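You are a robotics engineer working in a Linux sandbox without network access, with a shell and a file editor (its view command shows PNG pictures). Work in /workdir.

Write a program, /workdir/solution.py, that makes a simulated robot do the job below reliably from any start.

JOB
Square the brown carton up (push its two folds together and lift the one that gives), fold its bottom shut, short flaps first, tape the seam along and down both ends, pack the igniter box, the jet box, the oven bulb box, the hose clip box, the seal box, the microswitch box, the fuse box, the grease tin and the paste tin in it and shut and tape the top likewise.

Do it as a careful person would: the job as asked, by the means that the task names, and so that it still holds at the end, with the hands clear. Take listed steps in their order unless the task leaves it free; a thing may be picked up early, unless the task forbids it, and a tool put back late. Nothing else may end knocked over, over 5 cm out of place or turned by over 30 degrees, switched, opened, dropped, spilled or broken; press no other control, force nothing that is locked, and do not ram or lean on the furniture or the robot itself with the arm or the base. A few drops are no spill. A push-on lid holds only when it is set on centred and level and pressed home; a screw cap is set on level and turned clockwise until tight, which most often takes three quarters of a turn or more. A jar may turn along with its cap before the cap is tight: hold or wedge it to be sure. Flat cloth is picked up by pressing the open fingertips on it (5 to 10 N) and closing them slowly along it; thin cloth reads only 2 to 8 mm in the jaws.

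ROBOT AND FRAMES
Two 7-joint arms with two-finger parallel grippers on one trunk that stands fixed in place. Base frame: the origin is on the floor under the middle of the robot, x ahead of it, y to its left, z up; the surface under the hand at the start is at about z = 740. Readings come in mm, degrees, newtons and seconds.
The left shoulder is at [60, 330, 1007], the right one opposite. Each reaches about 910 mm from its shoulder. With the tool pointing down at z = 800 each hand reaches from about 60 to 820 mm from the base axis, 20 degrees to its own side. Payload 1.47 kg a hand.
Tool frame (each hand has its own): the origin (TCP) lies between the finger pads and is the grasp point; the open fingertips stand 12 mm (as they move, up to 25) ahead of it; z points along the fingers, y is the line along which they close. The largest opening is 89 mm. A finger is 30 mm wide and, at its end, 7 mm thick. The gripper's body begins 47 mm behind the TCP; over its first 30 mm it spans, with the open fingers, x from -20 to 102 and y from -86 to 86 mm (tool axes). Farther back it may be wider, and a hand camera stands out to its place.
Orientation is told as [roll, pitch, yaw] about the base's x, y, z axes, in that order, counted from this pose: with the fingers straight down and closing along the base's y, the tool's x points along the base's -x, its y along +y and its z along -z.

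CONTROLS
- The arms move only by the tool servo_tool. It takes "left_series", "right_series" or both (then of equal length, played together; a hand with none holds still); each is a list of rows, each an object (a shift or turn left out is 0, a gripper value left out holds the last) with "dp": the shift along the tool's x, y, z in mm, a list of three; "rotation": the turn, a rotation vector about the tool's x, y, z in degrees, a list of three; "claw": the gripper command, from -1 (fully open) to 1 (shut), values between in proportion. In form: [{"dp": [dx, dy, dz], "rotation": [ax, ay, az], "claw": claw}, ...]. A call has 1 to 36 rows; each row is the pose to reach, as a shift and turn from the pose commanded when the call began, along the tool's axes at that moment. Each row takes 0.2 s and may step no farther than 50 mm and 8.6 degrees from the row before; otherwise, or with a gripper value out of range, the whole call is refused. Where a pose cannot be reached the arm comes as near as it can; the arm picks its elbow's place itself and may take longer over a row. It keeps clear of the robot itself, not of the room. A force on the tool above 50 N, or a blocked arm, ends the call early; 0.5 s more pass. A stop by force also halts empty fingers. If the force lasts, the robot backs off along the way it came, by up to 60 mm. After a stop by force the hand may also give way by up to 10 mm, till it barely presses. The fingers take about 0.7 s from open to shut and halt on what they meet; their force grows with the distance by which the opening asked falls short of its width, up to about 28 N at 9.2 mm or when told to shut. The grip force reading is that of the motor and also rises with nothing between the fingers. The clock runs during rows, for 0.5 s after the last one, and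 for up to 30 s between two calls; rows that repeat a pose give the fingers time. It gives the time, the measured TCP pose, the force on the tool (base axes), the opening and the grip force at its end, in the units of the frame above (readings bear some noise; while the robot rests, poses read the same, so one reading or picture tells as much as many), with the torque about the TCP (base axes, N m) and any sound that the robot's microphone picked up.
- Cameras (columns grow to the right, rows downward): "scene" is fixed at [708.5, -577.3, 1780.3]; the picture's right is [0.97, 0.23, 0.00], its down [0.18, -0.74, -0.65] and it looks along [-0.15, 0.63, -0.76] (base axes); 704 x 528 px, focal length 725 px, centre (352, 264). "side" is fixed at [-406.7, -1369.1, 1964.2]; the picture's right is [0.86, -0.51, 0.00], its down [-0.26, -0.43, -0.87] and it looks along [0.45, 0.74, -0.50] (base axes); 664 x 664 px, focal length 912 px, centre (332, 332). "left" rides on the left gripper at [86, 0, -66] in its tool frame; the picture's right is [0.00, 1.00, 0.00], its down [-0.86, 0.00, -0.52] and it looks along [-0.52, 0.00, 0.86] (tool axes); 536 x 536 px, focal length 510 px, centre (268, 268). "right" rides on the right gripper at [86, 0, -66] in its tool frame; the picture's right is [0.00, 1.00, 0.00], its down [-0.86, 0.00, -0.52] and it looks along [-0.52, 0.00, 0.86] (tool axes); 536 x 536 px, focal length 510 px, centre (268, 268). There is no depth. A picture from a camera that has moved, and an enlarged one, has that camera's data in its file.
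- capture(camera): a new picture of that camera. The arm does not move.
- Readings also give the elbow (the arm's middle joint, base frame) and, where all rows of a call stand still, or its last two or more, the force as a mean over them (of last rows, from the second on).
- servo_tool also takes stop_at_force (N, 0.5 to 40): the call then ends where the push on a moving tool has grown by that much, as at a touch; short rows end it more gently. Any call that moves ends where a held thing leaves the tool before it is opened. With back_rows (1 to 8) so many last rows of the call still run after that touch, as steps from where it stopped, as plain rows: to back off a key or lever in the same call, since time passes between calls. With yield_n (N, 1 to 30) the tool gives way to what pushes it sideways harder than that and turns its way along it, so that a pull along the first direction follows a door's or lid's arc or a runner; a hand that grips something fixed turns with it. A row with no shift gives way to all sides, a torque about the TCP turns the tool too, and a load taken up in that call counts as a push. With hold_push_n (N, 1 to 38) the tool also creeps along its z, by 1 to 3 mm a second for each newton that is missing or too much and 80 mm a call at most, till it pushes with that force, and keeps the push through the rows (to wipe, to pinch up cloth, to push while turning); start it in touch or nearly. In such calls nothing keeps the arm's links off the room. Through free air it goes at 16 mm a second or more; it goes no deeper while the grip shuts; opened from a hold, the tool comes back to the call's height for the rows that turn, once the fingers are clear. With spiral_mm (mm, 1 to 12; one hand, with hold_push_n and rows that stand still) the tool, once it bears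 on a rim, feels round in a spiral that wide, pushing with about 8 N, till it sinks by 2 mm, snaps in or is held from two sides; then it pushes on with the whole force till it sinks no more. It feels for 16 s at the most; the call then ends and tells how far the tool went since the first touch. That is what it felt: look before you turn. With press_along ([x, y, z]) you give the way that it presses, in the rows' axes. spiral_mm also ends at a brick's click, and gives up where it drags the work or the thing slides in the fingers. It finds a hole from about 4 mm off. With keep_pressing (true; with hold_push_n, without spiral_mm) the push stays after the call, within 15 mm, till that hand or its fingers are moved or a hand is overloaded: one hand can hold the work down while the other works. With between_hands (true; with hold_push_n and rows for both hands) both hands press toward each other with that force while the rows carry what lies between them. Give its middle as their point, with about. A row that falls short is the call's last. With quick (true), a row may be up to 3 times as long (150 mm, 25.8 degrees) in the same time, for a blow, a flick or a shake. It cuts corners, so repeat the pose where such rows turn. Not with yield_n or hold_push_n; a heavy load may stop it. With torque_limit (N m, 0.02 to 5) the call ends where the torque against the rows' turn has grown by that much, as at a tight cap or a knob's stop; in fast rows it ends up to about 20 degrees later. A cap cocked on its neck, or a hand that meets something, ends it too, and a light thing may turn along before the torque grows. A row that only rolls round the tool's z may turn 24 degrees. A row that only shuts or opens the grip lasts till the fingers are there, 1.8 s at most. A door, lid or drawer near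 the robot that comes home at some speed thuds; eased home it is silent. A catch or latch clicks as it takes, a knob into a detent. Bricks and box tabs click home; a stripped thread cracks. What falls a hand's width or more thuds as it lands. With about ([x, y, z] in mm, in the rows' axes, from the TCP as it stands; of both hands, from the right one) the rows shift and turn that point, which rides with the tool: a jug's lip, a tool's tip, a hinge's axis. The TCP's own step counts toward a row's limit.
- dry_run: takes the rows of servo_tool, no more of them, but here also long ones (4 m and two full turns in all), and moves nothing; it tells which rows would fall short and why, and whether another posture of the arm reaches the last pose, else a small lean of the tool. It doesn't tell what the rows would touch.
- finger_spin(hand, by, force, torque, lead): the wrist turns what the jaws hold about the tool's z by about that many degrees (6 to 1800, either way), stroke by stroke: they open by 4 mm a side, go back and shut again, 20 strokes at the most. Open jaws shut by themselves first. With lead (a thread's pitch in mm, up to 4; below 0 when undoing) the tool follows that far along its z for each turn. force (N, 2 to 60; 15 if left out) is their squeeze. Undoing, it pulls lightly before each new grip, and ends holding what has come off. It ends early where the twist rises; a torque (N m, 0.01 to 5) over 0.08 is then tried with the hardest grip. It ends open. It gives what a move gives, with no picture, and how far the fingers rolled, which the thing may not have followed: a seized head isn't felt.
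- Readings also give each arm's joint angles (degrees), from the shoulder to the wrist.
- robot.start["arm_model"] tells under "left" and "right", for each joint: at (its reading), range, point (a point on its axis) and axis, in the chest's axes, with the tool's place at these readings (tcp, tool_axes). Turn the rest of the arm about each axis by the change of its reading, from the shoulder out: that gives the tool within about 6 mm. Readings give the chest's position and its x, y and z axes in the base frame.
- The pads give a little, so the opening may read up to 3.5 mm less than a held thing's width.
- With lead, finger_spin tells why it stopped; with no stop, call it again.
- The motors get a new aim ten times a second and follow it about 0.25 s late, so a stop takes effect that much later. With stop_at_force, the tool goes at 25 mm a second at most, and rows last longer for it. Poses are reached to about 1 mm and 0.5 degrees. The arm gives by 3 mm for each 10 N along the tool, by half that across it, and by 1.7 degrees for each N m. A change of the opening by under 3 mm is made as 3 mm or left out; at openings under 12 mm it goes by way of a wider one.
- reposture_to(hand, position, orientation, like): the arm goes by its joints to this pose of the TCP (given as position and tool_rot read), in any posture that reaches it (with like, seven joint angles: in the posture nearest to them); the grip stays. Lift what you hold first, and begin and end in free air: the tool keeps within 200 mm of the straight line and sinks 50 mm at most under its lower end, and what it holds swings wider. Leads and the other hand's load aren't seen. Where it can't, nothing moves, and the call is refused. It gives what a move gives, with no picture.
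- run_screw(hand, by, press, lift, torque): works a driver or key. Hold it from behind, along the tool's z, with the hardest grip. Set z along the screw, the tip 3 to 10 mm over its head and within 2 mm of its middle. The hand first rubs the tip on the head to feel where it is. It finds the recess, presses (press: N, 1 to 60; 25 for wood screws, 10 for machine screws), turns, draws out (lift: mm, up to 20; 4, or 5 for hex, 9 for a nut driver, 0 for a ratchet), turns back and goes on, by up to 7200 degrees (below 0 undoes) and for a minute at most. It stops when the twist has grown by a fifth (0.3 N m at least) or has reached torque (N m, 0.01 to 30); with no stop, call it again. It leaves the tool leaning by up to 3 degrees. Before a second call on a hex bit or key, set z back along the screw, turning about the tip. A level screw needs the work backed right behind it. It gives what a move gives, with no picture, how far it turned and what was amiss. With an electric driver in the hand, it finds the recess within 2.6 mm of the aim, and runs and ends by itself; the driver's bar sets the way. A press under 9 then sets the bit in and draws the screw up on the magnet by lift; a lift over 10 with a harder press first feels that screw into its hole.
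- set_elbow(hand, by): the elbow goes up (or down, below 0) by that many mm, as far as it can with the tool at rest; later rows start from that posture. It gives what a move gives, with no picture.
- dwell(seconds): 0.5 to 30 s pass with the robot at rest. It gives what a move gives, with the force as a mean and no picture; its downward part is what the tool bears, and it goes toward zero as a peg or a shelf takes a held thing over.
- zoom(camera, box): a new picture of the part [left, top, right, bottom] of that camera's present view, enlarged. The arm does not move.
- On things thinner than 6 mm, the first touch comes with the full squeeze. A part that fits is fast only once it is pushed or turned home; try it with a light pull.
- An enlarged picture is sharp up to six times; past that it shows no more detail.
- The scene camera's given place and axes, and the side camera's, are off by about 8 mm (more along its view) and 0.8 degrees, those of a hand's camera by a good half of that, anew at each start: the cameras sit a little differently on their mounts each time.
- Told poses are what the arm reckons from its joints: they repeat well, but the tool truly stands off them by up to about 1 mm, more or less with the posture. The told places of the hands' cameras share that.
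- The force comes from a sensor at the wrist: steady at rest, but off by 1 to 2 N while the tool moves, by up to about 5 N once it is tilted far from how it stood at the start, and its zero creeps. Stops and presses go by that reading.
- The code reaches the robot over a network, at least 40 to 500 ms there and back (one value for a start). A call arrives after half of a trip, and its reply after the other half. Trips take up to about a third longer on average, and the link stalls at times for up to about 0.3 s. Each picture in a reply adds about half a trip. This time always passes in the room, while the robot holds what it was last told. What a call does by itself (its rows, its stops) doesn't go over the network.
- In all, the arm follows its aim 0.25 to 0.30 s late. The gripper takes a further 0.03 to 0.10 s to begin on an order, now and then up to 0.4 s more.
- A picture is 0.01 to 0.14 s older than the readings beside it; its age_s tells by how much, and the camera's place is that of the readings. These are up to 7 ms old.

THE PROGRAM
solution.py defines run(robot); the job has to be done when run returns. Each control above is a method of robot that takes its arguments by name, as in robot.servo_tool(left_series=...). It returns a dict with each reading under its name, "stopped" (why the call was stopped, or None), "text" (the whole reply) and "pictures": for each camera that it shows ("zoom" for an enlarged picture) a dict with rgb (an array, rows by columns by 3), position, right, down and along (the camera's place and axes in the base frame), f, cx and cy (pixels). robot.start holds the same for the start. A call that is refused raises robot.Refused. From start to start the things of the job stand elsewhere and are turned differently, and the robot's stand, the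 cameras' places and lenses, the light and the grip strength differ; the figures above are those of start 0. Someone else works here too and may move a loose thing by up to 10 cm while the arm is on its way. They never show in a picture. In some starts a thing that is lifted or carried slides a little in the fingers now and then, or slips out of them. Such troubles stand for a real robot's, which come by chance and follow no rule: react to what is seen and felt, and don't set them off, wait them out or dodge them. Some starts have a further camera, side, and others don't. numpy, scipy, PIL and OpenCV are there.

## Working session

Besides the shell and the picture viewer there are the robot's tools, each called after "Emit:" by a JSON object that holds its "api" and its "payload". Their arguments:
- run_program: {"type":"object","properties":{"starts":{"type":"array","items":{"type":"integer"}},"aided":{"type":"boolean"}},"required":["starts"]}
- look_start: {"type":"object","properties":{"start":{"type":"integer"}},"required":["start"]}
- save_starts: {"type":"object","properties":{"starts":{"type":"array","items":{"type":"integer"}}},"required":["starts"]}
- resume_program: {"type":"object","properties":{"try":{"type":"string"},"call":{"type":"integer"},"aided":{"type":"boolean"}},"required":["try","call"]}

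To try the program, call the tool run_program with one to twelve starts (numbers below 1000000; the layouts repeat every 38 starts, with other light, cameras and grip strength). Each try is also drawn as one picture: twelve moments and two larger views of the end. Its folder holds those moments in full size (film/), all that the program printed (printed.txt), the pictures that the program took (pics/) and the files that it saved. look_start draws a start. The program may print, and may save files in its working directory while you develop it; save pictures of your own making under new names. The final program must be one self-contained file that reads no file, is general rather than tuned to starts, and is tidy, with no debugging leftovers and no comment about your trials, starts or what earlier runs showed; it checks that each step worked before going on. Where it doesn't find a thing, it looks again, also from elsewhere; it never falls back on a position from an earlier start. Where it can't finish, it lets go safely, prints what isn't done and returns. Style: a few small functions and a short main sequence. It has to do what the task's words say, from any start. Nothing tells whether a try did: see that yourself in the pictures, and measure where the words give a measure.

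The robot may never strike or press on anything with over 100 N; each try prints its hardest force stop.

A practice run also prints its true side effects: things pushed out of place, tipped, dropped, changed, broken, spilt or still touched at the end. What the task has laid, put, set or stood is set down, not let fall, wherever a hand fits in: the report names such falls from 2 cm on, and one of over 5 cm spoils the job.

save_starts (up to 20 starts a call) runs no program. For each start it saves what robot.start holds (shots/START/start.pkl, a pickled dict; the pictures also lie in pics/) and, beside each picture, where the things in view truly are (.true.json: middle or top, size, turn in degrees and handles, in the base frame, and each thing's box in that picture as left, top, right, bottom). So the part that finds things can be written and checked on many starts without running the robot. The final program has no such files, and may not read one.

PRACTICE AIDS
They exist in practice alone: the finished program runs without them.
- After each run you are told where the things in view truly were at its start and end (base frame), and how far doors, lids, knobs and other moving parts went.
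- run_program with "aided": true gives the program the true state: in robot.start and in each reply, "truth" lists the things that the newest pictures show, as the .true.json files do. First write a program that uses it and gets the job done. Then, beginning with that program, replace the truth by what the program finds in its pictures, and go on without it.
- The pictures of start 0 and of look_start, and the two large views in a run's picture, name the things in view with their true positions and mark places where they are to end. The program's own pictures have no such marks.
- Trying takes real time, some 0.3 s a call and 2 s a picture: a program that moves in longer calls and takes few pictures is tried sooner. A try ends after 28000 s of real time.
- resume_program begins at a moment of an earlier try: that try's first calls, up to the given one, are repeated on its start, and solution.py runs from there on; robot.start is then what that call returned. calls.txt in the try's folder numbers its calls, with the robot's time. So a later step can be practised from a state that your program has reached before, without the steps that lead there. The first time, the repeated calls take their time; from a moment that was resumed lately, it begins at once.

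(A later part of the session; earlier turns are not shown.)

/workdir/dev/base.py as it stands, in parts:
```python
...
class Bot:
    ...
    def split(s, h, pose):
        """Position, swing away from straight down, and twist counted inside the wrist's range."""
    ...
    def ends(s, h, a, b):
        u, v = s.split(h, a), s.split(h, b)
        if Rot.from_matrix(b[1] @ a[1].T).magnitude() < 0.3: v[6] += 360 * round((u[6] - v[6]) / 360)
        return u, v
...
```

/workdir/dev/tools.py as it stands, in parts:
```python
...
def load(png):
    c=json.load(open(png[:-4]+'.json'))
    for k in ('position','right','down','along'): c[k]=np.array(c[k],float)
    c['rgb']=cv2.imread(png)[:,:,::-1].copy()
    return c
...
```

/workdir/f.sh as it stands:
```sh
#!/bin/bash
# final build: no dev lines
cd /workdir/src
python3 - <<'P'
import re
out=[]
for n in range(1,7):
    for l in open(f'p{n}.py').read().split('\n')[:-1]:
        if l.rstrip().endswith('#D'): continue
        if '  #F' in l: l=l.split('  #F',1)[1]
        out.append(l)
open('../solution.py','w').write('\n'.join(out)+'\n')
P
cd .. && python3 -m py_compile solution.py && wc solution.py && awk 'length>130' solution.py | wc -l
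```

Emit:
{"api": "run_program", "payload": {"starts": [167,168,170,171,173,174,176,177,178,181]}}

```text
start 167: the program ran to its end; ended at 1235 s after 631 calls; force stops 0; side effects: none; picture: runs/069_start167/film.png
truly, at the start (base frame, mm): brown carton middle [524.0, 145.0, 742.0], turned -90.0 degrees; igniter box middle [391.0, 424.0, 758.0], turned -85.0 degrees; brown carton inside top [479.0, 145.0, 818.0], turned -90.0 degrees; jet box middle [373.0, 341.0, 754.0], turned -79.0 degrees; oven bulb box middle [492.0, 428.0, 757.0], turned -49.0 degrees; hose clip box middle [747.0, 160.0, 756.0], turned 92.0 degrees; seal box middle [603.0, 347.0, 753.0], turned -62.0 degrees; microswitch box middle [748.0, 399.0, 755.0], turned -165.0 degrees; fuse box middle [450.0, 341.0, 752.0], turned 46.0 degrees; grease tin middle [595.0, 430.0, 756.0], turned 168.0 degrees; paste tin middle [682.0, 158.0, 756.0], turned 94.0 degrees; brown carton back bottom flap middle [435.0, -5.0, 751.0], turned to 0.0 degrees (shut 90.0, open 0.0); brown carton back wall middle [524.0, -5.0, 751.0], turned to 178.0 degrees (shut 90.0, open 0.0); brown carton back top flap middle [613.0, -5.0, 751.0], turned to 0.0 degrees (shut 90.0, open 0.0); brown carton front bottom flap middle [435.0, 145.0, 742.0], turned to 0.0 degrees (shut 90.0, open 0.0); brown carton left bottom flap middle [439.0, 180.0, 748.0], turned to 0.0 degrees (shut 90.0, open 0.0)
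truly, at the end (base frame, mm): brown carton middle [565.0, 98.0, 792.0], turned -15.0 degrees; igniter box middle [530.0, 77.0, 764.0], turned -105.0 degrees; brown carton inside top [545.0, 24.0, 748.0], turned -15.0 degrees; jet box middle [581.0, -34.0, 761.0], turned -104.0 degrees; oven bulb box middle [511.0, -17.0, 763.0], turned 76.0 degrees; hose clip box middle [513.0, 32.0, 763.0], turned -103.0 degrees; seal box middle [605.0, 57.0, 760.0], turned -104.0 degrees; microswitch box middle [585.0, 13.0, 762.0], turned 76.0 degrees; fuse box middle [526.0, -19.0, 791.0], turned 76.0 degrees; grease tin middle [553.0, 25.0, 792.0], turned 168.0 degrees; paste tin middle [550.0, 71.0, 796.0], turned -22.0 degrees; red tape gun middle [538.0, -234.0, 769.0], turned -1.0 degrees; brown carton front top flap middle [555.0, 61.0, 843.0], turned to 90.3 degrees (shut 90.0, open 0.0); brown carton left top flap middle [475.0, 43.0, 839.0], turned to 90.0 degrees (shut 90.0, open 0.0); brown carton left wall middle [438.0, 53.0, 792.0], turned to 89.1 degrees (shut 90.0, open 0.0); checked tea towel middle [655.0, -430.0, 761.0], its own corners [[512.0, -430.0, 741.0], [668.0, -494.0, 741.0], [753.0, -365.0, 741.0], [618.0, -387.0, 744.0]], 22% lying open
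truly, parts that move: brown carton back bottom flap turns from 90 (shut) to 0 (open) degrees: 0 at the start, 0 to 90.3 on the way, 90 at the end; brown carton back wall turns from 90 (shut) to 0 (open) degrees: 178 at the start, 68.2 to 178 on the way, 90.9 at the end; brown carton back top flap turns from 90 (shut) to 0 (open) degrees: 0 at the start, -105.2 to 90.3 on the way, 90.3 at the end; brown carton front bottom flap turns from 90 (shut) to 0 (open) degrees: 0 at the start, 0 to 90.3 on the way, 90 at the end; brown carton left bottom flap turns from 90 (shut) to 0 (open) degrees: 0 at the start, 0 to 149 on the way, 89.7 at the end; brown carton left wall turns from 90 (shut) to 0 (open) degrees: 2 at the start, 2 to 135 on the way, 89.1 at the end; brown carton left top flap turns from 90 (shut) to 0 (open) degrees: 0 at the start, 0 to 141.8 on the way, 90 at the end; brown carton front top flap turns from 90 (shut) to 0 (open) degrees: 0 at the start, -104.7 to 90.3 on the way, 90.3 at the end

start 168: the program ran to its end; ended at 1453 s after 638 calls; force stops 0; side effects: none; picture: runs/069_start168/film.png
truly, at the start (base frame, mm): brown carton middle [553.0, 160.0, 742.0], turned -66.0 degrees; igniter box middle [449.0, 446.0, 758.0], turned -4.0 degrees; brown carton inside top [512.0, 142.0, 818.0], turned -66.0 degrees; jet box middle [629.0, 370.0, 754.0], turned 9.0 degrees; oven bulb box middle [585.0, 459.0, 757.0], turned 171.0 degrees; hose clip box middle [447.0, 363.0, 756.0], turned 130.0 degrees; seal box middle [799.0, 450.0, 753.0], turned -72.0 degrees; microswitch box middle [542.0, 381.0, 755.0], turned -149.0 degrees; fuse box middle [662.0, 449.0, 752.0], turned 152.0 degrees; grease tin middle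 [780.0, 374.0, 756.0], turned -84.0 degrees; paste tin middle [757.0, 251.0, 756.0], turned -133.0 degrees; brown carton back bottom flap middle [533.0, -13.0, 751.0], turned to 0.0 degrees (shut 90.0, open 0.0); brown carton front bottom flap middle [472.0, 124.0, 742.0], turned to 0.0 degrees (shut 90.0, open 0.0); brown carton left bottom flap middle [461.0, 158.0, 748.0], turned to 0.0 degrees (shut 90.0, open 0.0); brown carton right bottom flap middle [551.0, -43.0, 744.0], turned to -0.0 degrees (shut 90.0, open 0.0); brown carton back wall middle [614.0, 23.0, 751.0], turned to 178.0 degrees (shut 90.0, open 0.0)
truly, at the end (base frame, mm): brown carton middle [563.0, 119.0, 792.0], turned -15.0 degrees; igniter box middle [527.0, 96.0, 764.0], turned -104.0 degrees; brown carton inside top [543.0, 45.0, 748.0], turned -15.0 degrees; jet box middle [579.0, -14.0, 761.0], turned 76.0 degrees; oven bulb box middle [509.0, 4.0, 763.0], turned -104.0 degrees; hose clip box middle [513.0, 53.0, 763.0], turned 77.0 degrees; seal box middle [603.0, 79.0, 760.0], turned -104.0 degrees; microswitch box middle [585.0, 34.0, 763.0], turned 76.0 degrees; fuse box middle [523.0, 1.0, 791.0], turned -104.0 degrees; grease tin middle [550.0, 46.0, 792.0], turned 177.0 degrees; paste tin middle [547.0, 94.0, 796.0], turned 110.0 degrees; brown carton left top flap middle [473.0, 64.0, 839.0], turned to 90.0 degrees (shut 90.0, open 0.0); brown carton front top flap middle [553.0, 83.0, 843.0], turned to 90.3 degrees (shut 90.0, open 0.0); brown carton left wall middle [436.0, 74.0, 792.0], turned to 89.0 degrees (shut 90.0, open 0.0); brown carton back top flap middle [536.0, 7.0, 843.0], turned to 90.3 degrees (shut 90.0, open 0.0); brown carton right top flap middle [615.0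, 25.0, 839.0], turned to 90.0 degrees (shut 90.0, open 0.0)
truly, parts that move: brown carton back bottom flap turns from 90 (shut) to 0 (open) degrees: 0 at the start, 0 to 90.3 on the way, 90 at the end; brown carton front bottom flap turns from 90 (shut) to 0 (open) degrees: 0 at the start, 0 to 90.3 on the way, 90 at the end; brown carton left bottom flap turns from 90 (shut) to 0 (open) degrees: 0 at the start, 0 to 151.4 on the way, 89.7 at the end; brown carton right bottom flap turns from 90 (shut) to 0 (open) degrees: -0 at the start, -0 to 150.8 on the way, 89.7 at the end; brown carton back wall turns from 90 (shut) to 0 (open) degrees: 178 at the start, 78.1 to 178 on the way, 91 at the end; brown carton right wall turns from 90 (shut) to 0 (open) degrees: 2 at the start, 2 to 134.9 on the way, 89 at the end; brown carton left wall turns from 90 (shut) to 0 (open) degrees: 2 at the start, 2 to 134.9 on the way, 89 at the end; brown carton left top flap turns from 90 (shut) to 0 (open) degrees: 0 at the start, 0 to 139.8 on the way, 90 at the end

start 170: the program ran to its end; ended at 1209 s after 617 calls; force stops 0; side effects: none; picture: runs/069_start170/film.png
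truly, at the start (base frame, mm): brown carton middle [519.0, 119.0, 742.0], turned -90.0 degrees; igniter box middle [390.0, 392.0, 758.0], turned 24.0 degrees; brown carton inside top [474.0, 120.0, 818.0], turned -90.0 degrees; jet box middle [372.0, 254.0, 754.0], turned 173.0 degrees; oven bulb box middle [519.0, 307.0, 757.0], turned 110.0 degrees; hose clip box middle [432.0, 290.0, 756.0], turned -175.0 degrees; seal box middle [717.0, 233.0, 753.0], turned -47.0 degrees; microswitch box middle [697.0, 92.0, 755.0], turned 154.0 degrees; fuse box middle [615.0, 368.0, 752.0], turned -16.0 degrees; grease tin middle [591.0, 290.0, 756.0], turned -91.0 degrees; paste tin middle [759.0, 356.0, 756.0], turned 13.0 degrees; brown carton back wall middle [518.0, -31.0, 751.0], turned to 178.0 degrees (shut 90.0, open 0.0); brown carton right wall middle [518.0, -66.0, 744.0], turned to 2.0 degrees (shut 90.0, open 0.0); brown carton back top flap middle [607.0, -31.0, 751.0], turned to 0.0 degrees (shut 90.0, open 0.0); brown carton back bottom flap middle [429.0, -30.0, 751.0], turned to 0.0 degrees (shut 90.0, open 0.0); brown carton right top flap middle [603.0, -66.0, 744.0], turned to -0.0 degrees (shut 90.0, open 0.0)
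truly, at the end (base frame, mm): brown carton middle [565.0, 71.0, 792.0], turned -15.0 degrees; igniter box middle [531.0, 48.0, 764.0], turned -105.0 degrees; brown carton inside top [545.0, -3.0, 748.0], turned -15.0 degrees; jet box middle [581.0, -63.0, 761.0], turned -105.0 degrees; oven bulb box middle [511.0, -44.0, 763.0], turned -104.0 degrees; hose clip box middle [515.0, 3.0, 763.0], turned 77.0 degrees; seal box middle [606.0, 28.0, 760.0], turned -105.0 degrees; microswitch box middle [588.0, -16.0, 762.0], turned 75.0 degrees; fuse box middle [525.0, -47.0, 791.0], turned 75.0 degrees; grease tin middle [552.0, -5.0, 793.0], turned 175.0 degrees; paste tin middle [550.0, 45.0, 796.0], turned -80.0 degrees; red tape gun middle [541.0, -289.0, 769.0], turned -6.0 degrees; brown carton front top flap middle [555.0, 34.0, 843.0], turned to 90.3 degrees (shut 90.0, open 0.0); brown carton left top flap middle [475.0, 16.0, 839.0], turned to 90.0 degrees (shut 90.0, open 0.0); brown carton back top flap middle [536.0, -41.0, 843.0], turned to 90.3 degrees (shut 90.0, open 0.0); brown carton back wall middle [526.0, -78.0, 792.0], turned to 90.9 degrees (shut 90.0, open 0.0)
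truly, parts that move: brown carton back wall turns from 90 (shut) to 0 (open) degrees: 178 at the start, 65.1 to 178 on the way, 90.9 at the end; brown carton right wall turns from 90 (shut) to 0 (open) degrees: 2 at the start, 2 to 135 on the way, 89.1 at the end; brown carton back top flap turns from 90 (shut) to 0 (open) degrees: 0 at the start, -104.4 to 90.3 on the way, 90.3 at the end; brown carton back bottom flap turns from 90 (shut) to 0 (open) degrees: 0 at the start, 0 to 90.3 on the way, 90 at the end; brown carton right top flap turns from 90 (shut) to 0 (open) degrees: -0 at the start, -0 to 141 on the way, 90 at the end; brown carton right bottom flap turns from 90 (shut) to 0 (open) degrees: -0 at the start, -0 to 150.3 on the way, 89.8 at the end; brown carton left bottom flap turns from 90 (shut) to 0 (open) degrees: 0 at the start, 0 to 149 on the way, 89.7 at the end; brown carton left wall turns from 90 (shut) to 0 (open) degrees: 2 at the start, 2 to 135 on the way, 89.1 at the end

start 171: the program ran to its end; ended at 1296 s after 611 calls; force stops 0; side effects: none; picture: runs/069_start171/film.png
truly, at the start (base frame, mm): brown carton middle [481.0, 40.0, 742.0], turned -73.0 degrees; igniter box middle [435.0, 339.0, 758.0], turned 91.0 degrees; brown carton inside top [438.0, 27.0, 818.0], turned -73.0 degrees; jet box middle [379.0, 242.0, 754.0], turned 55.0 degrees; oven bulb box middle [522.0, 342.0, 757.0], turned -144.0 degrees; hose clip box middle [462.0, 242.0, 756.0], turned -115.0 degrees; seal box middle [623.0, 374.0, 753.0], turned 71.0 degrees; microswitch box middle [758.0, 332.0, 755.0], turned -42.0 degrees; fuse box middle [725.0, 84.0, 752.0], turned -153.0 degrees; grease tin middle [677.0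, 304.0, 756.0], turned 103.0 degrees; paste tin middle [605.0, 234.0, 756.0], turned 78.0 degrees; brown carton back bottom flap middle [440.0, -129.0, 751.0], turned to 0.0 degrees (shut 90.0, open 0.0); brown carton back wall middle [525.0, -103.0, 751.0], turned to 178.0 degrees (shut 90.0, open 0.0); brown carton right bottom flap middle [454.0, -162.0, 744.0], turned to -0.0 degrees (shut 90.0, open 0.0); brown carton front bottom flap middle [396.0, 14.0, 742.0], turned to 0.0 degrees (shut 90.0, open 0.0); brown carton right wall middle [536.0, -137.0, 744.0], turned to 2.0 degrees (shut 90.0, open 0.0)
truly, at the end (base frame, mm): brown carton middle [563.0, -1.0, 792.0], turned -15.0 degrees; igniter box middle [529.0, -23.0, 764.0], turned 76.0 degrees; brown carton inside top [543.0, -76.0, 748.0], turned -15.0 degrees; jet box middle [578.0, -132.0, 761.0], turned 75.0 degrees; oven bulb box middle [508.0, -116.0, 763.0], turned -104.0 degrees; hose clip box middle [512.0, -68.0, 763.0], turned 76.0 degrees; microswitch box middle [583.0, -85.0, 763.0], turned -105.0 degrees; fuse box middle [523.0, -118.0, 791.0], turned -103.0 degrees; brown carton back top flap middle [536.0, -114.0, 843.0], turned to 90.3 degrees (shut 90.0, open 0.0); brown carton back wall middle [526.0, -151.0, 792.0], turned to 91.0 degrees (shut 90.0, open 0.0); brown carton left top flap middle [474.0, -57.0, 839.0], turned to 90.0 degrees (shut 90.0, open 0.0); brown carton right top flap middle [616.0, -96.0, 839.0], turned to 90.0 degrees (shut 90.0, open 0.0); red tape gun middle [650.0, -302.0, 769.0], turned 0.0 degrees; brown carton front top flap middle [553.0, -38.0, 843.0], turned to 90.3 degrees (shut 90.0, open 0.0); brown carton left wall middle [436.0, -47.0, 792.0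], turned to 89.0 degrees (shut 90.0, open 0.0); checked tea towel middle [655.0, -480.0, 761.0], its own corners [[511.0, -480.0, 741.0], [667.0, -544.0, 741.0], [753.0, -416.0, 741.0], [618.0, -437.0, 744.0]], 22% lying open
truly, parts that move: brown carton back bottom flap turns from 90 (shut) to 0 (open) degrees: 0 at the start, 0 to 90.3 on the way, 90 at the end; brown carton back wall turns from 90 (shut) to 0 (open) degrees: 178 at the start, 66.5 to 178 on the way, 91 at the end; brown carton right bottom flap turns from 90 (shut) to 0 (open) degrees: -0 at the start, -0 to 150.4 on the way, 89.7 at the end; brown carton front bottom flap turns from 90 (shut) to 0 (open) degrees: 0 at the start, 0 to 90.3 on the way, 90 at the end; brown carton right wall turns from 90 (shut) to 0 (open) degrees: 2 at the start, 2 to 135 on the way, 89 at the end; brown carton right top flap turns from 90 (shut) to 0 (open) degrees: -0 at the start, -0 to 141.6 on the way, 90 at the end; brown carton front top flap turns from 90 (shut) to 0 (open) degrees: 0 at the start, -105 to 90.3 on the way, 90.3 at the end; brown carton left top flap turns from 90 (shut) to 0 (open) degrees: 0 at the start, 0 to 136.3 on the way, 90 at the end

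start 173: the program ran to its end; ended at 1255 s after 634 calls; force stops 0; side effects: none; picture: runs/069_start173/film.png
truly, at the start (base frame, mm): brown carton middle [519.0, 196.0, 742.0], turned -87.0 degrees; igniter box middle [405.0, 464.0, 758.0], turned 148.0 degrees; brown carton inside top [474.0, 194.0, 818.0], turned -87.0 degrees; jet box middle [425.0, 378.0, 754.0], turned -13.0 degrees; oven bulb box middle [544.0, 444.0, 757.0], turned 116.0 degrees; hose clip box middle [799.0, 438.0, 756.0], turned 69.0 degrees; seal box middle [549.0, 356.0, 753.0], turned 169.0 degrees; microswitch box middle [720.0, 152.0, 755.0], turned -120.0 degrees; fuse box middle [690.0, 466.0, 752.0], turned -16.0 degrees; grease tin middle [718.0, 367.0, 756.0], turned 4.0 degrees; paste tin middle [715.0, 283.0, 756.0], turned 151.0 degrees; brown carton back bottom flap middle [438.0, 42.0, 751.0], turned to 0.0 degrees (shut 90.0, open 0.0); brown carton right bottom flap middle [444.0, 7.0, 744.0], turned to -0.0 degrees (shut 90.0, open 0.0); brown carton back wall middle [527.0, 47.0, 751.0], turned to 178.0 degrees (shut 90.0, open 0.0); brown carton right wall middle [529.0, 11.0, 744.0], turned to 2.0 degrees (shut 90.0, open 0.0); brown carton front bottom flap middle [430.0, 192.0, 742.0], turned to 0.0 degrees (shut 90.0, open 0.0)
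truly, at the end (base frame, mm): brown carton middle [565.0, 149.0, 792.0], turned -15.0 degrees; igniter box middle [529.0, 128.0, 764.0], turned 75.0 degrees; brown carton inside top [545.0, 75.0, 748.0], turned -15.0 degrees; hose clip box middle [511.0, 83.0, 763.0], turned 76.0 degrees; seal box middle [603.0, 106.0, 760.0], turned 75.0 degrees; microswitch box middle [582.0, 64.0, 762.0], turned 76.0 degrees; fuse box middle [524.0, 33.0, 791.0], turned 75.0 degrees; grease tin middle [551.0, 74.0, 792.0], turned -106.0 degrees; paste tin middle [549.0, 122.0, 796.0], turned 43.0 degrees; brown carton left top flap middle [474.0, 94.0, 839.0], turned to 90.0 degrees (shut 90.0, open 0.0); brown carton front top flap middle [555.0, 112.0, 843.0], turned to 90.3 degrees (shut 90.0, open 0.0); brown carton left wall middle [437.0, 103.0, 792.0], turned to 89.6 degrees (shut 90.0, open 0.0); brown carton back top flap middle [536.0, 37.0, 843.0], turned to 90.3 degrees (shut 90.0, open 0.0); brown carton right top flap middle [617.0, 56.0, 839.0], turned to 90.0 degrees (shut 90.0, open 0.0); checked tea towel middle [655.0, -380.0, 761.0], its own corners [[512.0, -380.0, 741.0], [668.0, -444.0, 741.0], [753.0, -315.0, 741.0], [618.0, -337.0, 744.0]], 22% lying open; red tape gun middle [529.0, -132.0, 769.0], turned -4.0 degrees
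truly, parts that move: brown carton back bottom flap turns from 90 (shut) to 0 (open) degrees: 0 at the start, 0 to 90.3 on the way, 90 at the end; brown carton right bottom flap turns from 90 (shut) to 0 (open) degrees: -0 at the start, -0 to 149.9 on the way, 89.7 at the end; brown carton back wall turns from 90 (shut) to 0 (open) degrees: 178 at the start, 78.8 to 178 on the way, 90.4 at the end; brown carton right wall turns from 90 (shut) to 0 (open) degrees: 2 at the start, 2 to 134.9 on the way, 89.6 at the end; brown carton front bottom flap turns from 90 (shut) to 0 (open) degrees: 0 at the start, 0 to 90.3 on the way, 90 at the end; brown carton left bottom flap turns from 90 (shut) to 0 (open) degrees: 0 at the start, 0 to 149.1 on the way, 89.7 at the end; brown carton left wall turns from 90 (shut) to 0 (open) degrees: 2 at the start, 2 to 134.9 on the way, 89.6 at the end; brown carton left top flap turns from 90 (shut) to 0 (open) degrees: 0 at the start, 0 to 147.1 on the way, 90 at the end

start 174: the program ran to its end; ended at 1353 s after 635 calls; force stops 0; side effects: none; picture: runs/069_start174/film.png
truly, at the start (base frame, mm): brown carton middle [490.0, 184.0, 742.0], turned -59.0 degrees; igniter box middle [404.0, 485.0, 758.0], turned -64.0 degrees; brown carton inside top [452.0, 161.0, 818.0], turned -59.0 degrees; jet box middle [413.0, 364.0, 754.0], turned -97.0 degrees; oven bulb box middle [561.0, 484.0, 757.0], turned -1.0 degrees; hose clip box middle [518.0, 389.0, 756.0], turned -100.0 degrees; seal box middle [754.0, 390.0, 753.0], turned -78.0 degrees; microswitch box middle [633.0, 366.0, 755.0], turned -55.0 degrees; fuse box middle [739.0, 463.0, 752.0], turned 150.0 degrees; grease tin middle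 [643.0, 468.0, 756.0], turned 75.0 degrees; paste tin middle [650.0, 263.0, 756.0], turned 100.0 degrees; brown carton back bottom flap middle [490.0, 9.0, 751.0], turned to 0.0 degrees (shut 90.0, open 0.0); brown carton front bottom flap middle [414.0, 138.0, 742.0], turned to 0.0 degrees (shut 90.0, open 0.0); brown carton left bottom flap middle [399.0, 170.0, 748.0], turned to 0.0 degrees (shut 90.0, open 0.0); brown carton right bottom flap middle [512.0, -19.0, 744.0], turned to -0.0 degrees (shut 90.0, open 0.0); brown carton back wall middle [567.0, 55.0, 751.0], turned to 178.0 degrees (shut 90.0, open 0.0)
truly, at the end (base frame, mm): brown carton middle [563.0, 146.0, 792.0], turned -15.0 degrees; igniter box middle [527.0, 124.0, 764.0], turned -105.0 degrees; brown carton inside top [544.0, 72.0, 748.0], turned -15.0 degrees; jet box middle [579.0, 13.0, 761.0], turned -105.0 degrees; seal box middle [602.0, 103.0, 760.0], turned -105.0 degrees; microswitch box middle [582.0, 60.0, 763.0], turned -105.0 degrees; fuse box middle [523.0, 29.0, 791.0], turned -105.0 degrees; grease tin middle [550.0, 72.0, 792.0], turned -29.0 degrees; paste tin middle [547.0, 118.0, 796.0], turned -62.0 degrees; brown carton left top flap middle [472.0, 90.0, 839.0], turned to 90.0 degrees (shut 90.0, open 0.0); brown carton front top flap middle [554.0, 109.0, 843.0], turned to 90.3 degrees (shut 90.0, open 0.0); brown carton left wall middle [435.0, 100.0, 792.0], turned to 90.0 degrees (shut 90.0, open 0.0); brown carton back top flap middle [534.0, 34.0, 843.0], turned to 90.3 degrees (shut 90.0, open 0.0); red tape gun middle [549.0, -183.0, 769.0], turned -4.0 degrees; brown carton right top flap middle [615.0, 53.0, 839.0], turned to 90.0 degrees (shut 90.0, open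 0.0); checked tea towel middle [655.0, -380.0, 761.0], its own corners [[511.0, -380.0, 741.0], [667.0, -444.0, 741.0], [753.0, -316.0, 741.0], [618.0, -337.0, 744.0]], 22% lying open
truly, parts that move: brown carton back bottom flap turns from 90 (shut) to 0 (open) degrees: 0 at the start, 0 to 90.3 on the way, 90 at the end; brown carton front bottom flap turns from 90 (shut) to 0 (open) degrees: 0 at the start, 0 to 90.3 on the way, 90 at the end; brown carton left bottom flap turns from 90 (shut) to 0 (open) degrees: 0 at the start, 0 to 151.3 on the way, 89.7 at the end; brown carton right bottom flap turns from 90 (shut) to 0 (open) degrees: -0 at the start, -0 to 150.7 on the way, 89.9 at the end; brown carton back wall turns from 90 (shut) to 0 (open) degrees: 178 at the start, 49.1 to 178 on the way, 90 at the end; brown carton left wall turns from 90 (shut) to 0 (open) degrees: 2 at the start, 2 to 135 on the way, 90 at the end; brown carton left top flap turns from 90 (shut) to 0 (open) degrees: 0 at the start, 0 to 141.8 on the way, 90 at the end; brown carton front top flap turns from 90 (shut) to 0 (open) degrees: 0 at the start, -105 to 90.3 on the way, 90.3 at the end
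packing: the fingers did not close on the item

start 176: the program ran to its end; ended at 1323 s after 644 calls; force stops 0; side effects: none; picture: runs/069_start176/film.png
truly, at the start (base frame, mm): brown carton middle [511.0, 72.0, 742.0], turned -80.0 degrees; igniter box middle [791.0, 363.0, 758.0], turned -72.0 degrees; brown carton inside top [467.0, 64.0, 818.0], turned -80.0 degrees; jet box middle [408.0, 278.0, 754.0], turned 75.0 degrees; oven bulb box middle [454.0, 376.0, 757.0], turned -18.0 degrees; hose clip box middle [521.0, 255.0, 756.0], turned -105.0 degrees; seal box middle [635.0, 350.0, 753.0], turned -15.0 degrees; microswitch box middle [759.0, 270.0, 755.0], turned -96.0 degrees; fuse box middle [717.0, 172.0, 752.0], turned 30.0 degrees; grease tin middle [538.0, 350.0, 756.0], turned 92.0 degrees; paste tin middle [680.0, 249.0, 756.0], turned -110.0 degrees; brown carton back bottom flap middle [449.0, -91.0, 751.0], turned to 0.0 degrees (shut 90.0, open 0.0); brown carton back wall middle [537.0, -76.0, 751.0], turned to 178.0 degrees (shut 90.0, open 0.0); brown carton right bottom flap middle [459.0, -125.0, 744.0], turned to -0.0 degrees (shut 90.0, open 0.0); brown carton front bottom flap middle [423.0, 57.0, 742.0], turned to 0.0 degrees (shut 90.0, open 0.0); brown carton right wall middle [543.0, -110.0, 744.0], turned to 2.0 degrees (shut 90.0, open 0.0)
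truly, at the end (base frame, mm): brown carton middle [560.0, 28.0, 792.0], turned -15.0 degrees; igniter box middle [527.0, 4.0, 764.0], turned 76.0 degrees; brown carton inside top [540.0, -46.0, 748.0], turned -15.0 degrees; oven bulb box middle [506.0, -88.0, 763.0], turned 77.0 degrees; microswitch box middle [585.0, -57.0, 762.0], turned 75.0 degrees; fuse box middle [522.0, -91.0, 791.0], turned 77.0 degrees; paste tin middle [547.0, 1.0, 796.0], turned 155.0 degrees; red tape gun middle [538.0, -293.0, 769.0], turned -6.0 degrees; brown carton back top flap middle [533.0, -84.0, 843.0], turned to 90.3 degrees (shut 90.0, open 0.0); brown carton back wall middle [523.0, -121.0, 792.0], turned to 91.2 degrees (shut 90.0, open 0.0); brown carton left top flap middle [471.0, -27.0, 839.0], turned to 90.0 degrees (shut 90.0, open 0.0); brown carton right top flap middle [613.0, -66.0, 839.0], turned to 90.0 degrees (shut 90.0, open 0.0); brown carton front top flap middle [550.0, -9.0, 843.0], turned to 90.3 degrees (shut 90.0, open 0.0); checked tea towel middle [655.0, -480.0, 761.0], its own corners [[511.0, -480.0, 741.0], [667.0, -544.0, 741.0], [753.0, -416.0, 741.0], [618.0, -437.0, 744.0]], 22% lying open; brown carton left wall middle [434.0, -18.0, 792.0], turned to 88.8 degrees (shut 90.0, open 0.0); brown carton back bottom flap middle [533.0, -84.0, 742.0], turned to 90.0 degrees (shut 90.0, open 0.0)
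truly, parts that move: brown carton back bottom flap turns from 90 (shut) to 0 (open) degrees: 0 at the start, 0 to 90.3 on the way, 90 at the end; brown carton back wall turns from 90 (shut) to 0 (open) degrees: 178 at the start, 48.2 to 178 on the way, 91.2 at the end; brown carton right bottom flap turns from 90 (shut) to 0 (open) degrees: -0 at the start, -0 to 149.6 on the way, 89.8 at the end; brown carton front bottom flap turns from 90 (shut) to 0 (open) degrees: 0 at the start, 0 to 90.3 on the way, 90 at the end; brown carton right wall turns from 90 (shut) to 0 (open) degrees: 2 at the start, 2 to 135 on the way, 88.8 at the end; brown carton front top flap turns from 90 (shut) to 0 (open) degrees: 0 at the start, -103.5 to 90.3 on the way, 90.3 at the end; brown carton left top flap turns from 90 (shut) to 0 (open) degrees: 0 at the start, 0 to 142.8 on the way, 90 at the end; brown carton back top flap turns from 90 (shut) to 0 (open) degrees: 0 at the start, -104.7 to 90.3 on the way, 90.3 at the end
packing: stopped in row 6 (left hand): the held thing left the tool; the commanded pose is now the measured one

start 177: the program ran to its end; ended at 1336 s after 617 calls; force stops 0; side effects: none; picture: runs/069_start177/film.png
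truly, at the start (base frame, mm): brown carton middle [524.0, 195.0, 742.0], turned -90.0 degrees; igniter box middle [384.0, 469.0, 758.0], turned 118.0 degrees; brown carton inside top [479.0, 195.0, 818.0], turned -90.0 degrees; jet box middle [388.0, 336.0, 754.0], turned -92.0 degrees; oven bulb box middle [616.0, 390.0, 757.0], turned 55.0 degrees; hose clip box middle [534.0, 405.0, 756.0], turned 65.0 degrees; seal box middle [500.0, 477.0, 753.0], turned 78.0 degrees; microswitch box middle [705.0, 424.0, 755.0], turned -160.0 degrees; fuse box middle [786.0, 390.0, 752.0], turned -78.0 degrees; grease tin middle [745.0, 217.0, 756.0], turned -163.0 degrees; paste tin middle [704.0, 331.0, 756.0], turned -3.0 degrees; brown carton back bottom flap middle [435.0, 45.0, 751.0], turned to 0.0 degrees (shut 90.0, open 0.0); brown carton back wall middle [524.0, 45.0, 751.0], turned to 178.0 degrees (shut 90.0, open 0.0); brown carton right bottom flap middle [439.0, 10.0, 744.0], turned to -0.0 degrees (shut 90.0, open 0.0); brown carton right wall middle [524.0, 10.0, 744.0], turned to 2.0 degrees (shut 90.0, open 0.0); brown carton front bottom flap middle [435.0, 195.0, 742.0], turned to 0.0 degrees (shut 90.0, open 0.0)
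truly, at the end (base frame, mm): brown carton middle [562.0, 148.0, 792.0], turned -15.0 degrees; igniter box middle [526.0, 126.0, 764.0], turned 75.0 degrees; brown carton inside top [542.0, 74.0, 748.0], turned -15.0 degrees; jet box middle [579.0, 15.0, 761.0], turned -105.0 degrees; oven bulb box middle [508.0, 34.0, 763.0], turned -105.0 degrees; hose clip box middle [510.0, 81.0, 763.0], turned -104.0 degrees; seal box middle [602.0, 106.0, 760.0], turned 75.0 degrees; microswitch box middle [584.0, 62.0, 762.0], turned 75.0 degrees; fuse box middle [523.0, 31.0, 791.0], turned 75.0 degrees; grease tin middle [550.0, 73.0, 792.0], turned 87.0 degrees; paste tin middle [548.0, 122.0, 796.0], turned -135.0 degrees; brown carton left top flap middle [471.0, 93.0, 839.0], turned to 90.0 degrees (shut 90.0, open 0.0); brown carton front top flap middle [552.0, 111.0, 843.0], turned to 90.3 degrees (shut 90.0, open 0.0); brown carton left wall middle [434.0, 103.0, 792.0], turned to 89.9 degrees (shut 90.0, open 0.0); red tape gun middle [536.0, -187.0, 769.0], turned -1.0 degrees; brown carton back top flap middle [533.0, 36.0, 843.0], turned to 90.3 degrees (shut 90.0, open 0.0)
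truly, parts that move: brown carton back bottom flap turns from 90 (shut) to 0 (open) degrees: 0 at the start, 0 to 90.3 on the way, 90 at the end; brown carton back wall turns from 90 (shut) to 0 (open) degrees: 178 at the start, 68.4 to 178 on the way, 90.1 at the end; brown carton right bottom flap turns from 90 (shut) to 0 (open) degrees: -0 at the start, -0 to 149.8 on the way, 89.7 at the end; brown carton right wall turns from 90 (shut) to 0 (open) degrees: 2 at the start, 2 to 135 on the way, 89.9 at the end; brown carton front bottom flap turns from 90 (shut) to 0 (open) degrees: 0 at the start, 0 to 90.3 on the way, 90 at the end; brown carton left bottom flap turns from 90 (shut) to 0 (open) degrees: 0 at the start, 0 to 149.4 on the way, 89.7 at the end; brown carton left wall turns from 90 (shut) to 0 (open) degrees: 2 at the start, 2 to 135 on the way, 89.9 at the end; brown carton left top flap turns from 90 (shut) to 0 (open) degrees: 0 at the start, 0 to 141.9 on the way, 90 at the end

start 178: the program ran to its end; ended at 1491 s after 703 calls; force stops 0; side effects: none; picture: runs/069_start178/film.png
truly, at the start (base frame, mm): brown carton middle [574.0, 145.0, 742.0], turned -90.0 degrees; igniter box middle [475.0, 426.0, 758.0], turned -117.0 degrees; brown carton inside top [529.0, 145.0, 818.0], turned -90.0 degrees; jet box middle [578.0, 446.0, 754.0], turned -177.0 degrees; oven bulb box middle [816.0, 396.0, 757.0], turned -10.0 degrees; hose clip box middle [528.0, 325.0, 756.0], turned 101.0 degrees; seal box middle [782.0, 158.0, 753.0], turned -70.0 degrees; microswitch box middle [716.0, 435.0, 755.0], turned 57.0 degrees; fuse box middle [717.0, 348.0, 752.0], turned -92.0 degrees; grease tin middle [462.0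, 329.0, 756.0], turned 179.0 degrees; paste tin middle [797.0, 241.0, 756.0], turned 81.0 degrees; brown carton back bottom flap middle [485.0, -5.0, 751.0], turned to 0.0 degrees (shut 90.0, open 0.0); brown carton right bottom flap middle [489.0, -40.0, 744.0], turned to -0.0 degrees (shut 90.0, open 0.0); brown carton back wall middle [574.0, -5.0, 751.0], turned to 178.0 degrees (shut 90.0, open 0.0); brown carton right wall middle [574.0, -40.0, 744.0], turned to 2.0 degrees (shut 90.0, open 0.0); brown carton front bottom flap middle [485.0, 145.0, 742.0], turned to 0.0 degrees (shut 90.0, open 0.0)
truly, at the end (base frame, mm): brown carton middle [560.0, 98.0, 792.0], turned -15.0 degrees; igniter box middle [529.0, 75.0, 764.0], turned -105.0 degrees; brown carton inside top [541.0, 24.0, 748.0], turned -15.0 degrees; jet box middle [578.0, -36.0, 761.0], turned -105.0 degrees; oven bulb box middle [508.0, -18.0, 763.0], turned 75.0 degrees; hose clip box middle [510.0, 31.0, 763.0], turned 76.0 degrees; seal box middle [602.0, 55.0, 760.0], turned 75.0 degrees; microswitch box middle [583.0, 11.0, 762.0], turned 77.0 degrees; fuse box middle [522.0, -20.0, 791.0], turned 75.0 degrees; grease tin middle [549.0, 24.0, 793.0], turned 97.0 degrees; paste tin middle [546.0, 73.0, 797.0], turned 5.0 degrees; brown carton front top flap middle [550.0, 62.0, 843.0], turned to 90.3 degrees (shut 90.0, open 0.0); brown carton left top flap middle [470.0, 43.0, 839.0], turned to 90.0 degrees (shut 90.0, open 0.0); red tape gun middle [587.0, -234.0, 769.0], turned 0.0 degrees; brown carton left wall middle [433.0, 53.0, 792.0], turned to 89.6 degrees (shut 90.0, open 0.0); brown carton back top flap middle [531.0, -13.0, 843.0], turned to 90.3 degrees (shut 90.0, open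 0.0)
truly, parts that move: brown carton back bottom flap turns from 90 (shut) to 0 (open) degrees: 0 at the start, 0 to 90.3 on the way, 90 at the end; brown carton right bottom flap turns from 90 (shut) to 0 (open) degrees: -0 at the start, -0 to 149.4 on the way, 89.7 at the end; brown carton back wall turns from 90 (shut) to 0 (open) degrees: 178 at the start, 75.1 to 178 on the way, 90.4 at the end; brown carton right wall turns from 90 (shut) to 0 (open) degrees: 2 at the start, 2 to 135 on the way, 89.6 at the end; brown carton front bottom flap turns from 90 (shut) to 0 (open) degrees: 0 at the start, 0 to 90.3 on the way, 90 at the end; brown carton left bottom flap turns from 90 (shut) to 0 (open) degrees: 0 at the start, 0 to 149.9 on the way, 89.7 at the end; brown carton left wall turns from 90 (shut) to 0 (open) degrees: 2 at the start, 2 to 135 on the way, 89.6 at the end; brown carton left top flap turns from 90 (shut) to 0 (open) degrees: 0 at the start, 0 to 136.8 on the way, 90 at the end
packing: the fingers did not close on the item

start 181: the program ran to its end; ended at 1545 s after 782 calls; force stops 0; side effects: none; picture: runs/069_start181/film.png
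truly, at the start (base frame, mm): brown carton middle [598.0, 82.0, 742.0], turned -71.0 degrees; igniter box middle [449.0, 387.0, 758.0], turned -57.0 degrees; brown carton inside top [556.0, 68.0, 818.0], turned -71.0 degrees; jet box middle [490.0, 297.0, 754.0], turned 61.0 degrees; oven bulb box middle [599.0, 377.0, 757.0], turned -143.0 degrees; hose clip box middle [677.0, 356.0, 756.0], turned 30.0 degrees; seal box middle [762.0, 304.0, 753.0], turned 86.0 degrees; microswitch box middle [777.0, 169.0, 755.0], turned 12.0 degrees; fuse box middle [759.0, 395.0, 752.0], turned 103.0 degrees; grease tin middle [832.0, 317.0, 756.0], turned 177.0 degrees; paste tin middle [605.0, 280.0, 756.0], turned -166.0 degrees; brown carton back bottom flap middle [563.0, -89.0, 751.0], turned to 0.0 degrees (shut 90.0, open 0.0); brown carton front bottom flap middle [514.0, 53.0, 742.0], turned to 0.0 degrees (shut 90.0, open 0.0); brown carton left bottom flap middle [507.0, 88.0, 748.0], turned to 0.0 degrees (shut 90.0, open 0.0); brown carton right bottom flap middle [578.0, -121.0, 744.0], turned to -0.0 degrees (shut 90.0, open 0.0); brown carton back wall middle [647.0, -60.0, 751.0], turned to 178.0 degrees (shut 90.0, open 0.0)
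truly, at the end (base frame, mm): brown carton middle [560.0, 42.0, 792.0], turned -15.0 degrees; igniter box middle [526.0, 23.0, 764.0], turned 75.0 degrees; brown carton inside top [540.0, -32.0, 748.0], turned -15.0 degrees; jet box middle [573.0, -90.0, 761.0], turned 75.0 degrees; oven bulb box middle [504.0, -71.0, 763.0], turned -105.0 degrees; hose clip box middle [509.0, -22.0, 763.0], turned -105.0 degrees; seal box middle [602.0, 3.0, 760.0], turned -105.0 degrees; microswitch box middle [585.0, -42.0, 762.0], turned -105.0 degrees; fuse box middle [519.0, -75.0, 791.0], turned -105.0 degrees; grease tin middle [547.0, -31.0, 793.0], turned 56.0 degrees; paste tin middle [544.0, 17.0, 796.0], turned 91.0 degrees; brown carton back top flap middle [529.0, -69.0, 843.0], turned to 90.3 degrees (shut 90.0, open 0.0); red tape gun middle [606.0, -268.0, 769.0], turned -3.0 degrees; brown carton back wall middle [519.0, -106.0, 792.0], turned to 90.0 degrees (shut 90.0, open 0.0); brown carton front top flap middle [550.0, 5.0, 843.0], turned to 90.3 degrees (shut 90.0, open 0.0); brown carton left top flap middle [468.0, -13.0, 839.0], turned to 90.0 degrees (shut 90.0, open 0.0)
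truly, parts that move: brown carton back bottom flap turns from 90 (shut) to 0 (open) degrees: 0 at the start, 0 to 90.3 on the way, 90 at the end; brown carton front bottom flap turns from 90 (shut) to 0 (open) degrees: 0 at the start, 0 to 90.3 on the way, 90 at the end; brown carton left bottom flap turns from 90 (shut) to 0 (open) degrees: 0 at the start, 0 to 150.6 on the way, 89.7 at the end; brown carton right bottom flap turns from 90 (shut) to 0 (open) degrees: -0 at the start, -0 to 147.8 on the way, 89.7 at the end; brown carton back wall turns from 90 (shut) to 0 (open) degrees: 178 at the start, 66.1 to 178 on the way, 90 at the end; brown carton right wall turns from 90 (shut) to 0 (open) degrees: 2 at the start, 2 to 135 on the way, 90 at the end; brown carton left wall turns from 90 (shut) to 0 (open) degrees: 2 at the start, 2 to 135 on the way, 90 at the end; brown carton left top flap turns from 90 (shut) to 0 (open) degrees: 0 at the start, 0 to 139 on the way, 90 at the end
packing: stopped in row 20 (left hand): the held thing left the tool; the commanded pose is now the measured one
packing: the fingers did not close on the item
tape: the tape does not stick to the carton
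```

```bash
cd /workdir && cp solution.py v/final_069.py && cp -r src v/src_069
ls runs/069_start167 runs/069_start167/film | tr '\n' ' '; ls runs/069_start167/pics | wc -l; python3 -c "
from PIL import Image; import glob
for f in sorted(glob.glob('/workdir/runs/069_start167/film/*'))[-3:]+['/workdir/runs/069_start167/film.png']: print(f[-22:], Image.open(f).size if f.endswith(('png','jpg')) else '')"
```

```text
runs/069_start167: calls.txt film film.png pics printed.txt solution.py  runs/069_start167/film: 00_0s.png 01_35s.png 02_87s.png 03_127s.png 04_181s.png 05_294s.png 06_406s.png 07_624s.png 08_731s.png 09_860s.png 10_1060s.png 11_1235s.png 116
rt167/film/09_860s.png (640, 400)
t167/film/10_1060s.png (640, 400)
t167/film/11_1235s.png (640, 400)
/069_start167/film.png (1280, 1000)
```

```bash
cd /workdir && python3 - <<'E'
from PIL import Image, ImageDraw
import glob, json
S=[167,168,170,171,173,174,176,177,178,181]
im=Image.new('RGB',(4*400,3*330))
for k,s in enumerate(S):
    p=Image.open(sorted(glob.glob(f'runs/069_start{s}/film/11*'))[0]).convert('RGB')
    p=p.crop((110,40,530,386)).resize((400,330)); ImageDraw.Draw(p).text((4,4),str(s),fill=(255,255,0))
    im.paste(p,(k%4*400,k//4*330))
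im.save('v/ends.png')
# the program's own close views of the tape ends: low camera, looking at a short wall
im=Image.new('RGB',(8*200,5*200))
for k,s in enumerate(S):
    L=[]
    for f in sorted(glob.glob(f'runs/069_start{s}/pics/*.json'))[4:]:
        j=json.load(open(f)); n=f.split('/')[-1]
        if 'along' in j and ('left' in n or 'right' in n): L.append((f[:-5]+'.png',j))
    T=[]
    for f,j in L:
        a,p=j['along'],j['position']
        hit=p[2]+260*a[2]
        if abs(a[0])>0.3 and abs(abs(a[1]/a[0])-0.27)<0.12 and (abs(hit-814.6)<8 or abs(hit-888.8)<8): T.append((f,round(hit)))
    print(s,[(f[-13:-4].lstrip('/'),h) for f,h in T])
    bot=[f for f,h in T if h>850][-2:]; top=[f for f,h in T if h<850][-2:]
    for i,f in enumerate(bot+top):
        p=Image.open(f).convert('RGB').crop((118,118,418,418)).resize((200,200)); ImageDraw.Draw(p).text((4,4),f'{s} '+('bottom' if f in bot else 'top'),fill=(255,255,0))
        im.paste(p,((k%2*4+i)*200,k//2*200))
im.save('v/tapes.png')
E
```

```text
167 [('263_right', 889), ('673_right', 815)]
168 [('269_right', 889), ('685_right', 815), ('693_left', 814)]
170 [('261_right', 889), ('659_right', 815), ('667_right', 816)]
171 [('267_right', 888), ('275_right', 888), ('656_right', 813), ('664_right', 813)]
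173 [('265_right', 889), ('273_left', 889), ('679_right', 816), ('687_left', 813)]
174 [('265_right', 889), ('274_left', 889), ('681_right', 815), ('689_left', 814)]
176 [('263_right', 889), ('688_right', 815), ('696_right', 814)]
177 [('264_right', 889), ('272_left', 888), ('661_right', 815), ('669_left', 814)]
178 [('261_right', 890), ('747_right', 815)]
181 [('264_right', 889), ('828_right', 815), ('836_right', 815)]
```

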